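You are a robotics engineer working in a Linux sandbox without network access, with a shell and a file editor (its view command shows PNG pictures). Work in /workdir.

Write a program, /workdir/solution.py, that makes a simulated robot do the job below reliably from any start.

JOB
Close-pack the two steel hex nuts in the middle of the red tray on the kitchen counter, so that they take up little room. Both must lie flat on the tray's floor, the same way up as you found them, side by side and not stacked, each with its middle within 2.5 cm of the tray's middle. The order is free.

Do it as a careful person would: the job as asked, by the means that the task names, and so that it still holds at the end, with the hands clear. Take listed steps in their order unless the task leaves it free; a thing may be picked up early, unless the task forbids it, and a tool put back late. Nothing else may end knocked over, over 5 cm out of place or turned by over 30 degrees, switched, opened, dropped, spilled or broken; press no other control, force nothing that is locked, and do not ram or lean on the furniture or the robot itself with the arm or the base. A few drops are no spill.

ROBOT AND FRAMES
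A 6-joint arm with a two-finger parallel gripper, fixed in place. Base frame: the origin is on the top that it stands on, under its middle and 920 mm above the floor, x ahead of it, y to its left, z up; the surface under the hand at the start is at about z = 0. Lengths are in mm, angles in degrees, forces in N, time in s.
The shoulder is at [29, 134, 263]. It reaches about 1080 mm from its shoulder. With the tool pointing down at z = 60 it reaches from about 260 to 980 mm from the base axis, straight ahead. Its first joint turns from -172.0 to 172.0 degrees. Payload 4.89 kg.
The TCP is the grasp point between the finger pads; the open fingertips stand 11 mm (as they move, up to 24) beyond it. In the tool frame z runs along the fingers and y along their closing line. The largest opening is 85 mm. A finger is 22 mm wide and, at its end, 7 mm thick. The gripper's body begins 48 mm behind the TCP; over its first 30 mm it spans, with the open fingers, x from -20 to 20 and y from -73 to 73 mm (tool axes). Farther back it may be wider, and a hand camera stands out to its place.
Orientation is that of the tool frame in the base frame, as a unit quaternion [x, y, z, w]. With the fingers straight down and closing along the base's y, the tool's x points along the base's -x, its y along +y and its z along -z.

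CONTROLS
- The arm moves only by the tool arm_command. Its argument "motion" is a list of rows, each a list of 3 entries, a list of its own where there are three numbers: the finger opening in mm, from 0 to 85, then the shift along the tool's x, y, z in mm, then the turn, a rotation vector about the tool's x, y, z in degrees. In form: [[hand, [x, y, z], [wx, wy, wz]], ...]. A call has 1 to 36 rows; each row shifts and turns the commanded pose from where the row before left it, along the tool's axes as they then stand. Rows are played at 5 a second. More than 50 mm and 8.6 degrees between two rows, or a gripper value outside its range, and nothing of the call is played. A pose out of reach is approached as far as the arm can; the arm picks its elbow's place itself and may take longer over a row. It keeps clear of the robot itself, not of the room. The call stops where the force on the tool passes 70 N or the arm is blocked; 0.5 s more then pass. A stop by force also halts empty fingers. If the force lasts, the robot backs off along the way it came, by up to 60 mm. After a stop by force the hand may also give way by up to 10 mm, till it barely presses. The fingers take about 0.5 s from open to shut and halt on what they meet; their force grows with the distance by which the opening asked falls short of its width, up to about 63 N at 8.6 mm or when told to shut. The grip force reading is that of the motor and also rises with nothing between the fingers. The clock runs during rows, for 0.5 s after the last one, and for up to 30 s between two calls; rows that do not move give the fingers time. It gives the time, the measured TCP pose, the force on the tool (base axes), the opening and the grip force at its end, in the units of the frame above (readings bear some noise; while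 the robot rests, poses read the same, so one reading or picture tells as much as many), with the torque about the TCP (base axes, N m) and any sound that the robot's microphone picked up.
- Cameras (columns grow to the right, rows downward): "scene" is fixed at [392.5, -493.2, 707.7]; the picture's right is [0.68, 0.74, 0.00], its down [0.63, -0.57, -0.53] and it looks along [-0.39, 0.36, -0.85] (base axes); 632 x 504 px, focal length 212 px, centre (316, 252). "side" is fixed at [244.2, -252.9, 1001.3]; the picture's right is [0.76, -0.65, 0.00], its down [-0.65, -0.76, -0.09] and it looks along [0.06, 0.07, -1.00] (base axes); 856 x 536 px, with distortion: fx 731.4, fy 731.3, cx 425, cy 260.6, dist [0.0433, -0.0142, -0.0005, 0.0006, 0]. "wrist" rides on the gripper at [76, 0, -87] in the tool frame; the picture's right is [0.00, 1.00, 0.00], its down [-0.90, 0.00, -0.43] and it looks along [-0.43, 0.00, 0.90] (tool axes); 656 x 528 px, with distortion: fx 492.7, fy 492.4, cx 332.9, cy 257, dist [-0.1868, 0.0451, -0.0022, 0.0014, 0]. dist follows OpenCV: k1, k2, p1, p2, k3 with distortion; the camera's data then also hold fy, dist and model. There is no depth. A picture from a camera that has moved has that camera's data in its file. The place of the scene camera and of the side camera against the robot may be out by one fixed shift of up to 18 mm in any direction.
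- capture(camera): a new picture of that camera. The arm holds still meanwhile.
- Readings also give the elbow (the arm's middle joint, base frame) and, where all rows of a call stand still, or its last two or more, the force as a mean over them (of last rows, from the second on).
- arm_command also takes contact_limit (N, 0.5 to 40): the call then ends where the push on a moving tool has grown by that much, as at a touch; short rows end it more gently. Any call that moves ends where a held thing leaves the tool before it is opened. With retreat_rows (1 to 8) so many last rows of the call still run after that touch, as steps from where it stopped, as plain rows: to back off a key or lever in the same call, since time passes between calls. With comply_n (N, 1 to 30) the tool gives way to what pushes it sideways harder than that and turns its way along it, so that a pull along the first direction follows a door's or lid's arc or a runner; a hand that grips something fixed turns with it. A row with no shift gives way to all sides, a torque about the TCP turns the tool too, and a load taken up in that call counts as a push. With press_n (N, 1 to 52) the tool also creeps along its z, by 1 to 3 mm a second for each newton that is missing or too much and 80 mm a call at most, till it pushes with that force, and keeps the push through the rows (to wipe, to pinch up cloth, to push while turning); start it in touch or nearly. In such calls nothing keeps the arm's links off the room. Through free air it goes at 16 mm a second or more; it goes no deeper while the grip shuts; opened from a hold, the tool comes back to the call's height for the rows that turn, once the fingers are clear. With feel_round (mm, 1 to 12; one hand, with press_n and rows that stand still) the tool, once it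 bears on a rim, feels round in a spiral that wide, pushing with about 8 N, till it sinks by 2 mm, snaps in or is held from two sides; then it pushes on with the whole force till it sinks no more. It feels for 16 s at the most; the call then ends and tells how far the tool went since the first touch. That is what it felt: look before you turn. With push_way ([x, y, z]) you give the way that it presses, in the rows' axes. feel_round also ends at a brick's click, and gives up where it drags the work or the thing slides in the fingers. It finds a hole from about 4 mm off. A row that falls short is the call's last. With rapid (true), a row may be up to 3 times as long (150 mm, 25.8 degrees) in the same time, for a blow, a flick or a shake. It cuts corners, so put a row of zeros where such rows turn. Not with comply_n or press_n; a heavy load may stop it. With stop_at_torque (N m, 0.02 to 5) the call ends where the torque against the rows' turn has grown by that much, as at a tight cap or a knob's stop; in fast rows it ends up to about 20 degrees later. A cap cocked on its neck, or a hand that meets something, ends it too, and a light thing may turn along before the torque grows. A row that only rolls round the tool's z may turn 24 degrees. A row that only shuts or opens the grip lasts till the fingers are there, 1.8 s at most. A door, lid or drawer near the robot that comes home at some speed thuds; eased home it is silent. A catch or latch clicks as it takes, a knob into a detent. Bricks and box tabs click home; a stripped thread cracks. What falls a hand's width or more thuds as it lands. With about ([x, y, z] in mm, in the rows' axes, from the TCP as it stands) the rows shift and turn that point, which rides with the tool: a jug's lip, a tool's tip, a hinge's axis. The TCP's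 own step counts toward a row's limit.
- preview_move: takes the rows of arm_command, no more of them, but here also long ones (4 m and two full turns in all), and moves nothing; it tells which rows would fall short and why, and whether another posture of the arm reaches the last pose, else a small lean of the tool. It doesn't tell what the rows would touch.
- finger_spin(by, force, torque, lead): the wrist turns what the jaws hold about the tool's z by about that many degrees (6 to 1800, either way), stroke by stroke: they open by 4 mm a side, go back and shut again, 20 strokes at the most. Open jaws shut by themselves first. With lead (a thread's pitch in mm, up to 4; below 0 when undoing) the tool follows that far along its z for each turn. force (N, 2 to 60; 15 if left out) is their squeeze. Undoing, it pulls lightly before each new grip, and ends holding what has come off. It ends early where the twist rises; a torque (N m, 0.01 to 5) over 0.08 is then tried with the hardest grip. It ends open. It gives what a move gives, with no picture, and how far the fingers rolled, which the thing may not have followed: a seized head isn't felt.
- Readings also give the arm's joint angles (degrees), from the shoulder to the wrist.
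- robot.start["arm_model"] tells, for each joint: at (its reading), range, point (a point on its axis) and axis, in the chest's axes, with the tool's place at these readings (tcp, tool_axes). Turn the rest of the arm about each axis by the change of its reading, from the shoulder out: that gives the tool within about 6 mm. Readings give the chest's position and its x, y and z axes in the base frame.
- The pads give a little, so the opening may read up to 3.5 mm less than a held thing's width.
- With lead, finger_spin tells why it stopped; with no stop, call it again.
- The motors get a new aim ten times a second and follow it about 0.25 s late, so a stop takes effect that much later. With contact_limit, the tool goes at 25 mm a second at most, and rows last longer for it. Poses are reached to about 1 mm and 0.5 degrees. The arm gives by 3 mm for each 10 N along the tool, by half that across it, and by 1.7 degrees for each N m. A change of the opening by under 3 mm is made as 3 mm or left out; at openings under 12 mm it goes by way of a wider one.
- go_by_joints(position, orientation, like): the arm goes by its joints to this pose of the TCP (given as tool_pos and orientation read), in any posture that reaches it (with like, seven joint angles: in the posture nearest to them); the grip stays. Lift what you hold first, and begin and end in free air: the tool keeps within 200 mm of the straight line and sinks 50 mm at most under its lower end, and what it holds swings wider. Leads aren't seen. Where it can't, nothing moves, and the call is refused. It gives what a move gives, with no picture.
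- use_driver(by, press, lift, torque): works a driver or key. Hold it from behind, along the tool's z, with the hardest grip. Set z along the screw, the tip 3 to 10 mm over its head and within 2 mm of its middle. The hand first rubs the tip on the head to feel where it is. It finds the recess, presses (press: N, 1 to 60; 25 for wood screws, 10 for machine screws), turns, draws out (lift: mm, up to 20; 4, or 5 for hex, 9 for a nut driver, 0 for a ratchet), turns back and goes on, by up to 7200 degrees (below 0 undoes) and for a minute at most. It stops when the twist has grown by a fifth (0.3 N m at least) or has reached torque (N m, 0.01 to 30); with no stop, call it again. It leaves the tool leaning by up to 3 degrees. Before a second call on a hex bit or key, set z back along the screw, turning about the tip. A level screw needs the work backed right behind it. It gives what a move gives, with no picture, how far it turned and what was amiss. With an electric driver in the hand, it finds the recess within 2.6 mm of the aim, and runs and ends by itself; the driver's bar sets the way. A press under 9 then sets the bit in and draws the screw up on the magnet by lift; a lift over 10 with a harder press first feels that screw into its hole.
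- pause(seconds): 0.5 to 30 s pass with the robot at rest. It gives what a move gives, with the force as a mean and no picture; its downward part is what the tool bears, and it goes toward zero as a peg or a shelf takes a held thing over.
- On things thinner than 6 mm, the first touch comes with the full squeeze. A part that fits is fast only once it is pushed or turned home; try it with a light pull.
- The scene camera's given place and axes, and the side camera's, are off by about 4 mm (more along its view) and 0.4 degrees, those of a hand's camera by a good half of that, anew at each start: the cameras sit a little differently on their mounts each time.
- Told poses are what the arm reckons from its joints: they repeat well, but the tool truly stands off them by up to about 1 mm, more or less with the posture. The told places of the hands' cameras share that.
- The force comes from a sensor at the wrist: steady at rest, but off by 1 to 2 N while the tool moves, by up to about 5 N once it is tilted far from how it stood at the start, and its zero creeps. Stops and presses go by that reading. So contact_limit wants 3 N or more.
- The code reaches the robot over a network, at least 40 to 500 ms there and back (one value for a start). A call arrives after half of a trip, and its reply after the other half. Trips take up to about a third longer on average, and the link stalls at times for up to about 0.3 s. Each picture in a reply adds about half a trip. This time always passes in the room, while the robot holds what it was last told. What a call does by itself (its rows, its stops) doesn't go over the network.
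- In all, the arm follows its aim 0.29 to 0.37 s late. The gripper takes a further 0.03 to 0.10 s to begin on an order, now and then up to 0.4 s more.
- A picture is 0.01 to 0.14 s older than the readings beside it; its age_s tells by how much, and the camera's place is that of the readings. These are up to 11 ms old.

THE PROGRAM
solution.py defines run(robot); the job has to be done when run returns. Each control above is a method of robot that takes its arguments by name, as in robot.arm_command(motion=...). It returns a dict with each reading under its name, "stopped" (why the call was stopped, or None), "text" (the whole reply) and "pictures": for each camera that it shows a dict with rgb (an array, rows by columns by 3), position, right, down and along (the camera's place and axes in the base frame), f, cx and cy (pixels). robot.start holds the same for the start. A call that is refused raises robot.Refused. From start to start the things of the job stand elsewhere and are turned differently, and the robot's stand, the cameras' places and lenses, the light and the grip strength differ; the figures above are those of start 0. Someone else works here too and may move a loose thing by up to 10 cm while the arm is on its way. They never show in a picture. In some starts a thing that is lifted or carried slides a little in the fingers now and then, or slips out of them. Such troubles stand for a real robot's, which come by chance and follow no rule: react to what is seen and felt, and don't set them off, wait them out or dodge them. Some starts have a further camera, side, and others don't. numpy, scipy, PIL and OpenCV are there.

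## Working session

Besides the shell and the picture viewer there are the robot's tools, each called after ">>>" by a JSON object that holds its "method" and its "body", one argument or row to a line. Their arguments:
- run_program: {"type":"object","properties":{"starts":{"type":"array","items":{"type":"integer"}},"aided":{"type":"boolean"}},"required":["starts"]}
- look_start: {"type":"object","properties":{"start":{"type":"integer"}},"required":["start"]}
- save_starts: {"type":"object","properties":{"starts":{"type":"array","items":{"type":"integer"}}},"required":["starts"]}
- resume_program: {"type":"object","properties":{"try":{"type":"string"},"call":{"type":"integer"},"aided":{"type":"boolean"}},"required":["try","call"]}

Start 0 reads:
t: 0.0
tool_pos: [127.4, 56.1, 353.5]
orientation: [-0.17, 0.928, -0.22, -0.248]
force: [0.0, 0.0, 0.0]
wrist_torque: [0.0, 0.0, 0.0]
gripper_width: 85.2
finger_force: 0.0
joint angles: [13.2, -41.3, 0.0, 129.4, 56.2, 113.0, -0.9]
elbow: [-215.0, -56.9, 582.2]
chest position: [-0.1, 0.0, 262.9]
chest axes: [[1.0, 0.0, 0.0], [0.0, 1.0, 0.0], [0.0, 0.0, 1.0]]
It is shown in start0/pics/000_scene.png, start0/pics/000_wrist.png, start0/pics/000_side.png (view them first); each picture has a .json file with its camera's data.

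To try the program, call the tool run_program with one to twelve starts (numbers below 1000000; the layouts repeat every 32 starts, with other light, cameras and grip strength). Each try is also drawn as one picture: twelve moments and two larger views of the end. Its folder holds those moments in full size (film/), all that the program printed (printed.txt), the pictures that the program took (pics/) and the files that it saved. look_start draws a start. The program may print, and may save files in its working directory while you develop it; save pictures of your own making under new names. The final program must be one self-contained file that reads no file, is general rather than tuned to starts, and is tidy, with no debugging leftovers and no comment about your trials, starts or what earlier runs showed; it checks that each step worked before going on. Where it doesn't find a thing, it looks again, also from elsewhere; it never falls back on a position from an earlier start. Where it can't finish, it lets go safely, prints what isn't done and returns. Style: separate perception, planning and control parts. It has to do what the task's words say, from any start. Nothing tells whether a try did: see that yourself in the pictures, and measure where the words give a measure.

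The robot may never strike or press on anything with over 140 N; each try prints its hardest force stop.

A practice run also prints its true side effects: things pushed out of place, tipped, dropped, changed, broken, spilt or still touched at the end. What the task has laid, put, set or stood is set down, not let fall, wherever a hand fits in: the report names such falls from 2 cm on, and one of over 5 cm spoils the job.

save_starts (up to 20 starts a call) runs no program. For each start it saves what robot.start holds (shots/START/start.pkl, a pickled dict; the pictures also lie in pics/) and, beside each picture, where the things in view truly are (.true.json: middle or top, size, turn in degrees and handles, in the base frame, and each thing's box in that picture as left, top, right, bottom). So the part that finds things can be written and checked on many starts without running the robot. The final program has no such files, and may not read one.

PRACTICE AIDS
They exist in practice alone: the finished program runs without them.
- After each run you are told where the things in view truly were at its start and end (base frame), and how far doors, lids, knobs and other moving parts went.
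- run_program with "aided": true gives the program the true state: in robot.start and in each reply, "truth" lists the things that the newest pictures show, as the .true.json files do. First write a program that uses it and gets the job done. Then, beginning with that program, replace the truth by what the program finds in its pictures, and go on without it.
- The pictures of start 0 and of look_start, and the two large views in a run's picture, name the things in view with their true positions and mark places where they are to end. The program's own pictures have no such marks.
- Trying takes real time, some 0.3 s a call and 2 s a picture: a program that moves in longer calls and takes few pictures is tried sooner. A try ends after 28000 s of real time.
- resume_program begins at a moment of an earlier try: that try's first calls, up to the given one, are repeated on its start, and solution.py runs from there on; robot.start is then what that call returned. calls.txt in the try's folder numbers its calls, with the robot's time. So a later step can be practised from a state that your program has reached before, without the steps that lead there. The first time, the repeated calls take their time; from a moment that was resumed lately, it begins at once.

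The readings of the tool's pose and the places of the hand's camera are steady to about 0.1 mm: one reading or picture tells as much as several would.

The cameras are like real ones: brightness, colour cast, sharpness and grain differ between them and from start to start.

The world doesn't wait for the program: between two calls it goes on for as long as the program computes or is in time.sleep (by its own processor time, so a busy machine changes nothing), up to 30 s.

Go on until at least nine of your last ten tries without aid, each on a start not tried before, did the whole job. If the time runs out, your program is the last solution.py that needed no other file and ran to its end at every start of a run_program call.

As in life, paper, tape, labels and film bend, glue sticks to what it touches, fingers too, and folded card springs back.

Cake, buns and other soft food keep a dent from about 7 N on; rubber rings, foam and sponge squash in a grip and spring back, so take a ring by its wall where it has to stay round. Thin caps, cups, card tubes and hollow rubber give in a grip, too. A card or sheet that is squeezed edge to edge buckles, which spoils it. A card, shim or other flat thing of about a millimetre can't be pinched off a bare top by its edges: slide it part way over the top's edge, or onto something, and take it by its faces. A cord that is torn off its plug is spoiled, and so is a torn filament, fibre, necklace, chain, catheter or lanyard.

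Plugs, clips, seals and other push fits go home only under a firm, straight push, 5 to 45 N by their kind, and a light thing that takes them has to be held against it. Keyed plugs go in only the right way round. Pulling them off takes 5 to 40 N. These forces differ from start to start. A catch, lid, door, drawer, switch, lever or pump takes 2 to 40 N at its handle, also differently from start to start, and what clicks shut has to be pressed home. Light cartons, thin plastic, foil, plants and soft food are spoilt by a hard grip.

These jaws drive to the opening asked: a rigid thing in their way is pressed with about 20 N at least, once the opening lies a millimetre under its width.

```bash
cd /workdir; ls -laR . | head -50; cat start0/pics/*.json
```

```text
.:
total 16
drwxr-xr-x  4 agent agent 4096 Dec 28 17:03 .
drwxr-xr-x 22 root  root  4096 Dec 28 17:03 ..
drwxr-xr-x  2 agent agent 4096 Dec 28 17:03 pics
drwxr-xr-x  3 agent agent 4096 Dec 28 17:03 start0

./pics:
total 8
drwxr-xr-x 2 agent agent 4096 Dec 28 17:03 .
drwxr-xr-x 4 agent agent 4096 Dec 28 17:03 ..

./start0:
total 12
drwxr-xr-x 3 agent agent 4096 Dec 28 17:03 .
drwxr-xr-x 4 agent agent 4096 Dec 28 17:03 ..
drwxr-xr-x 2 agent agent 4096 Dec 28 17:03 pics

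./start0/pics:
total 1552
drwxr-xr-x 2 agent agent   4096 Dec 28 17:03 .
drwxr-xr-x 3 agent agent   4096 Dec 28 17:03 ..
-rw-r--r-- 1 agent agent    195 Jan  1  1970 000_scene.json
-rw-r--r-- 1 agent agent 531924 Jan  1  1970 000_scene.png
-rw-r--r-- 1 agent agent    276 Jan  1  1970 000_side.json
-rw-r--r-- 1 agent agent 545621 Jan  1  1970 000_side.png
-rw-r--r-- 1 agent agent    274 Jan  1  1970 000_wrist.json
-rw-r--r-- 1 agent agent 484260 Jan  1  1970 000_wrist.png
{"position": [392.5, -493.2, 707.7], "right": [0.6752, 0.7377, 0.0], "down": [0.6262, -0.5731, -0.5286], "along": [-0.3899, 0.3569, -0.8489], "f": 211.8, "cx": 316.0, "cy": 252.0, "age_s": 0.059}{"position": [244.2, -252.9, 1001.3], "right": [0.7593, -0.6507, 0.0], "down": [-0.6479, -0.7559, -0.0942], "along": [0.0613, 0.0715, -0.9956], "f": 731.4, "cx": 425.0, "cy": 260.6, "fy": 731.3, "dist": [0.0433, -0.0142, -0.0005, 0.0006, 0], "model": "radial", "age_s": 0.048}{"position": [99.1, 82.6, 461.7], "right": [-0.4252, 0.8453, -0.3234], "down": [0.9051, 0.3992, -0.1467], "along": [0.005, -0.3552, -0.9348], "f": 492.7, "cx": 332.9, "cy": 257.0, "fy": 492.4, "dist": [-0.1868, 0.0451, -0.0022, 0.0014, 0], "model": "radial", "age_s": 0.029}
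```

View /workdir/start0/pics/000_scene.png

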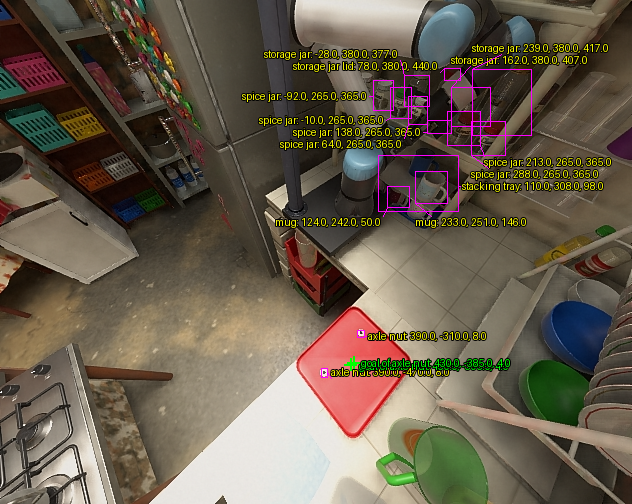

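View /workdir/start0/pics/000_wrist.png

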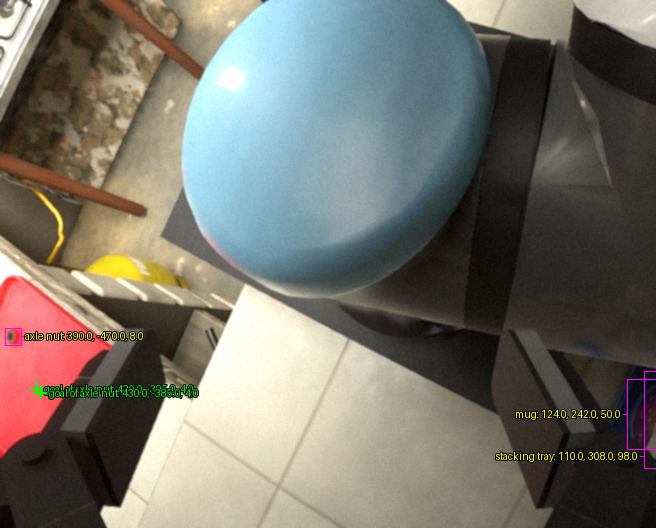

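View /workdir/start0/pics/000_side.png

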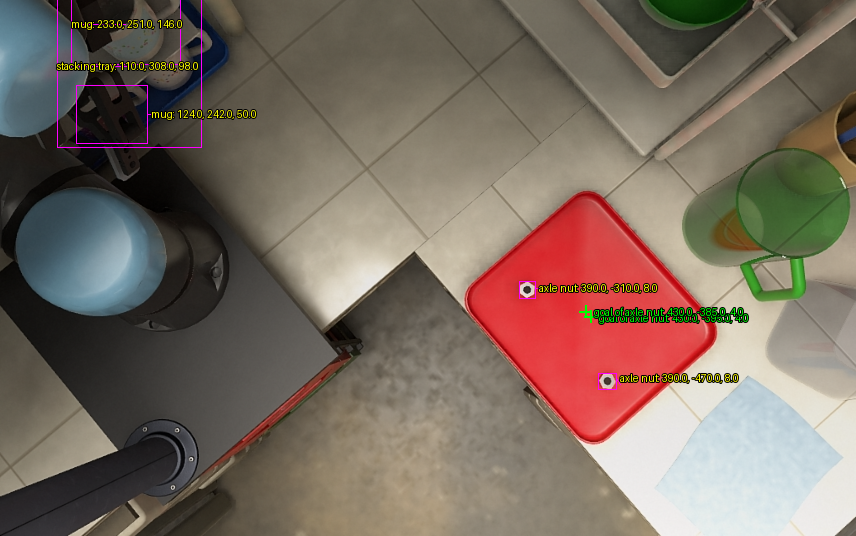

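>>> {"method": "save_starts", "body": {
  "starts": [0,1,2,3,4,5,6,7,8,9,10,11,12,13,14,15,16,17,18,19]
}}

```text
shots/0: start.pkl, pics/000_scene.true.json, pics/000_wrist.true.json, pics/000_side.true.json
shots/1: start.pkl, pics/000_scene.true.json, pics/000_wrist.true.json, pics/000_side.true.json
shots/2: start.pkl, pics/000_scene.true.json, pics/000_wrist.true.json, pics/000_side.true.json
shots/3: start.pkl, pics/000_scene.true.json, pics/000_wrist.true.json, pics/000_side.true.json
shots/4: start.pkl, pics/000_scene.true.json, pics/000_wrist.true.json, pics/000_side.true.json
shots/5: start.pkl, pics/000_scene.true.json, pics/000_wrist.true.json, pics/000_side.true.json
shots/6: start.pkl, pics/000_scene.true.json, pics/000_wrist.true.json, pics/000_side.true.json
shots/7: start.pkl, pics/000_scene.true.json, pics/000_wrist.true.json, pics/000_side.true.json
shots/8: start.pkl, pics/000_scene.true.json, pics/000_wrist.true.json, pics/000_side.true.json
shots/9: start.pkl, pics/000_scene.true.json, pics/000_wrist.true.json, pics/000_side.true.json
shots/10: start.pkl, pics/000_scene.true.json, pics/000_wrist.true.json, pics/000_side.true.json
shots/11: start.pkl, pics/000_scene.true.json, pics/000_wrist.true.json, pics/000_side.true.json
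shots/12: start.pkl, pics/000_scene.true.json, pics/000_wrist.true.json, pics/000_side.true.json
shots/13: start.pkl, pics/000_scene.true.json, pics/000_wrist.true.json, pics/000_side.true.json
shots/14: start.pkl, pics/000_scene.true.json, pics/000_wrist.true.json, pics/000_side.true.json
shots/15: start.pkl, pics/000_scene.true.json, pics/000_wrist.true.json, pics/000_side.true.json
shots/16: start.pkl, pics/000_scene.true.json, pics/000_wrist.true.json, pics/000_side.true.json
shots/17: start.pkl, pics/000_scene.true.json, pics/000_wrist.true.json, pics/000_side.true.json
shots/18: start.pkl, pics/000_scene.true.json, pics/000_wrist.true.json, pics/000_side.true.json
shots/19: start.pkl, pics/000_scene.true.json, pics/000_wrist.true.json, pics/000_side.true.json
```

```bash
cd /workdir; ls shots shots/0 shots/0/pics; cat shots/0/pics/*side.true.json; python3 -c "
import pickle
d=pickle.load(open('shots/0/start.pkl','rb'))
for k,v in d.items():
    if k!='pictures': print(k,v)
for k,v in d['pictures'].items(): print(k,{a:b for a,b in v.items() if a!='rgb'})
"; nproc; python3 -V; python3 -c "import cv2,scipy,numpy;print(cv2.__version__,scipy.__version__,numpy.__version__)"
```

```text
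shots:
0
1
10
11
12
13
14
15
16
17
18
19
2
3
4
5
6
7
8
9

shots/0:
pics
start.pkl

shots/0/pics:
000_scene.json
000_scene.png
000_scene.true.json
000_side.json
000_side.png
000_side.true.json
000_wrist.json
000_wrist.png
000_wrist.true.json
{"time_s": 0.0, "things": [{"name": "axle nut", "centre": [390.0, -310.0, 8.0], "size": [19.0, 22.0, 9.0], "yaw": 15.0, "tilt": 0, "foot_top_z": [4.0, 13.0], "box": [519, 281, 535, 298]}, {"name": "glass tray", "top": [430.0, -390.0, 4.0], "size": [264.0, 234.0], "yaw": 90.0}, {"name": "axle nut", "centre": [390.0, -470.0, 8.0], "size": [19.0, 22.0, 9.0], "yaw": 45.0, "tilt": 0, "foot_top_z": [4.0, 13.0], "box": [598, 373, 616, 389]}, {"name": "spice jar", "centre": [138.0, 265.0, 365.0], "size": [58.0, 58.0, 75.0], "yaw": 23.0, "tilt": 0, "foot_top_z": [328.0, 403.0]}, {"name": "spice jar", "centre": [64.0, 265.0, 365.0], "size": [58.0, 58.0, 75.0], "yaw": -18.0, "tilt": 0, "foot_top_z": [328.0, 403.0]}, {"name": "spice jar", "centre": [213.0, 265.0, 365.0], "size": [58.0, 58.0, 75.0], "yaw": 23.0, "tilt": 0, "foot_top_z": [328.0, 403.0]}, {"name": "spice jar", "centre": [-10.0, 265.0, 365.0], "size": [58.0, 58.0, 75.0], "yaw": 15.0, "tilt": 0, "foot_top_z": [328.0, 403.0]}, {"name": "spice jar", "centre": [288.0, 265.0, 365.0], "size": [58.0, 58.0, 75.0], "yaw": 25.0, "tilt": 0, "foot_top_z": [328.0, 403.0]}, {"name": "spice jar", "centre": [-92.0, 265.0, 365.0], "size": [58.0, 58.0, 75.0], "yaw": -8.0, "tilt": 0, "foot_top_z": [328.0, 403.0]}, {"name": "mug", "centre": [233.0, 251.0, 146.0], "size": [115.0, 76.0, 92.0], "yaw": -15.0, "tilt": 0, "foot_top_z": [100.0, 192.0], "handles": [[282.0, 238.0, 152.0]], "box": [71, -20, 180, 64]}, {"name": "storage jar", "centre": [162.0, 380.0, 407.0], "size": [62.0, 62.0, 158.0], "yaw": -1.0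, "tilt": 0, "foot_top_z": [328.0, 486.0]}, {"name": "storage jar lid", "centre": [78.0, 380.0, 440.0], "size": [53.0, 52.0, 18.0], "yaw": -17.0, "tilt": 0, "foot_top_z": [431.0, 449.0]}, {"name": "storage jar", "centre": [239.0, 380.0, 417.0], "size": [62.0, 62.0, 178.0], "yaw": -2.0, "tilt": 0, "foot_top_z": [328.0, 506.0]}, {"name": "stacking tray", "centre": [110.0, 308.0, 98.0], "size": [340.0, 200.0, 4.0], "yaw": 0.0, "tilt": 0, "foot_top_z": [96.0, 100.0], "box": [57, -20, 201, 147]}, {"name": "storage jar", "centre": [-28.0, 380.0, 377.0], "size": [62.0, 62.0, 98.0], "yaw": -17.0, "tilt": 0, "foot_top_z": [328.0, 426.0]}, {"name": "mug", "centre": [124.0, 242.0, 50.0], "size": [115.0, 76.0, 92.0], "yaw": -25.0, "tilt": 0, "foot_top_z": [4.0, 96.0], "handles": [[170.0, 221.0, 56.0]], "box": [76, 85, 147, 143]}]}stopped None
text t: 0.0
tool_pos: [127.4, 56.1, 353.5]
orientation: [-0.17, 0.928, -0.22, -0.248]
force: [0.0, 0.0, 0.0]
wrist_torque: [0.0, 0.0, 0.0]
gripper_width: 85.2
finger_force: 0.0
joint angles: [13.2, -41.3, 0.0, 129.4, 56.2, 113.0, -0.9]
elbow: [-215.0, -56.9, 582.2]
chest position: [-0.1, 0.0, 262.9]
chest axes: [[1.0, 0.0, 0.0], [0.0, 1.0, 0.0], [0.0, 0.0, 1.0]]
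t 0.0
tool_pos [127.4, 56.1, 353.5]
orientation [-0.17, 0.928, -0.22, -0.248]
force [0.0, 0.0, 0.0]
wrist_torque [0.0, 0.0, 0.0]
gripper_width 85.2
finger_force 0.0
joint angles [13.2, -41.3, 0.0, 129.4, 56.2, 113.0, -0.9]
elbow [-215.0, -56.9, 582.2]
chest position [-0.1, 0.0, 262.9]
chest axes [[1.0, 0.0, 0.0], [0.0, 1.0, 0.0], [0.0, 0.0, 1.0]]
arm_model {'at': [13.2, -41.28, 0.0, 129.39, 56.16, 113.05, -0.87], 'range': [[-170.0, 170.0], [-95.0, 112.0], [0.0, 0.0], [2.0, 164.0], [-66.0, 273.0], [-170.0, 170.0], [-175.0, 175.0]], 'point': [[60.0, 0.0, 0.0], [28.5, 134.4, 0.0], [28.5, 134.4, 0.0], [-214.6, -57.2, 319.4], [166.8, 32.2, 332.4], [137.8, 155.9, 332.4], [182.0, 126.0, 201.4]], 'axis': [[0.0, 0.0, 1.0], [-0.2283, 0.9736, 0.0], [0.0, 0.0, 0.0], [-0.2283, 0.9736, 0.0], [0.2283, -0.9736, 0.0], [-0.8261, -0.1937, 0.5292], [-0.3847, -0.4924, -0.7808]], 'slides': [False, False, False, False, False, False, False], 'tcp': [127.3, 56.1, 90.5], 'tool_axes': [[-0.8197, -0.2066, 0.5342], [-0.4243, 0.8455, -0.3241], [-0.3847, -0.4924, -0.7808]]}
scene {'position': array([ 392.5, -493.2,  707.7]), 'right': array([0.6752, 0.7377, 0.    ]), 'down': array([ 0.6262, -0.5731, -0.5286]), 'along': array([-0.3899,  0.3569, -0.8489]), 'f': 211.8, 'cx': 316.0, 'cy': 252.0, 'age_s': 0.059}
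wrist {'position': array([ 99.1,  82.6, 461.7]), 'right': array([-0.4252,  0.8453, -0.3234]), 'down': array([ 0.9051,  0.3992, -0.1467]), 'along': array([ 0.005 , -0.3552, -0.9348]), 'f': 492.7, 'cx': 332.9, 'cy': 257.0, 'fy': 492.4, 'dist': array([-0.1868,  0.0451, -0.0022,  0.0014,  0.    ]), 'model': 'radial', 'age_s': 0.029}
side {'position': array([ 244.2, -252.9, 1001.3]), 'right': array([ 0.7593, -0.6507,  0.    ]), 'down': array([-0.6479, -0.7559, -0.0942]), 'along': array([ 0.0613,  0.0715, -0.9956]), 'f': 731.4, 'cx': 425.0, 'cy': 260.6, 'fy': 731.3, 'dist': array([ 0.0433, -0.0142, -0.0005,  0.0006,  0.    ]), 'model': 'radial', 'age_s': 0.048}
2
Python 3.13.15
4.12.0 1.16.1 2.3.5
```

>>> {"method": "save_starts", "body": {
  "starts": [20,21,22,23,24,25,26,27,28,29,30,31,32,33,34,35,36,37,38,39]
}}

```text
shots/20: start.pkl, pics/000_scene.true.json, pics/000_wrist.true.json, pics/000_side.true.json
shots/21: start.pkl, pics/000_scene.true.json, pics/000_wrist.true.json, pics/000_side.true.json
shots/22: start.pkl, pics/000_scene.true.json, pics/000_wrist.true.json, pics/000_side.true.json
shots/23: start.pkl, pics/000_scene.true.json, pics/000_wrist.true.json, pics/000_side.true.json
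shots/24: start.pkl, pics/000_scene.true.json, pics/000_wrist.true.json, pics/000_side.true.json
shots/25: start.pkl, pics/000_scene.true.json, pics/000_wrist.true.json, pics/000_side.true.json
shots/26: start.pkl, pics/000_scene.true.json, pics/000_wrist.true.json, pics/000_side.true.json
shots/27: start.pkl, pics/000_scene.true.json, pics/000_wrist.true.json, pics/000_side.true.json
shots/28: start.pkl, pics/000_scene.true.json, pics/000_wrist.true.json, pics/000_side.true.json
shots/29: start.pkl, pics/000_scene.true.json, pics/000_wrist.true.json, pics/000_side.true.json
shots/30: start.pkl, pics/000_scene.true.json, pics/000_wrist.true.json, pics/000_side.true.json
shots/31: start.pkl, pics/000_scene.true.json, pics/000_wrist.true.json, pics/000_side.true.json
shots/32: start.pkl, pics/000_scene.true.json, pics/000_wrist.true.json, pics/000_side.true.json
shots/33: start.pkl, pics/000_scene.true.json, pics/000_wrist.true.json, pics/000_side.true.json
shots/34: start.pkl, pics/000_scene.true.json, pics/000_wrist.true.json, pics/000_side.true.json
shots/35: start.pkl, pics/000_scene.true.json, pics/000_wrist.true.json, pics/000_side.true.json
shots/36: start.pkl, pics/000_scene.true.json, pics/000_wrist.true.json, pics/000_side.true.json
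shots/37: start.pkl, pics/000_scene.true.json, pics/000_wrist.true.json, pics/000_side.true.json
shots/38: start.pkl, pics/000_scene.true.json, pics/000_wrist.true.json, pics/000_side.true.json
shots/39: start.pkl, pics/000_scene.true.json, pics/000_wrist.true.json, pics/000_side.true.json
```

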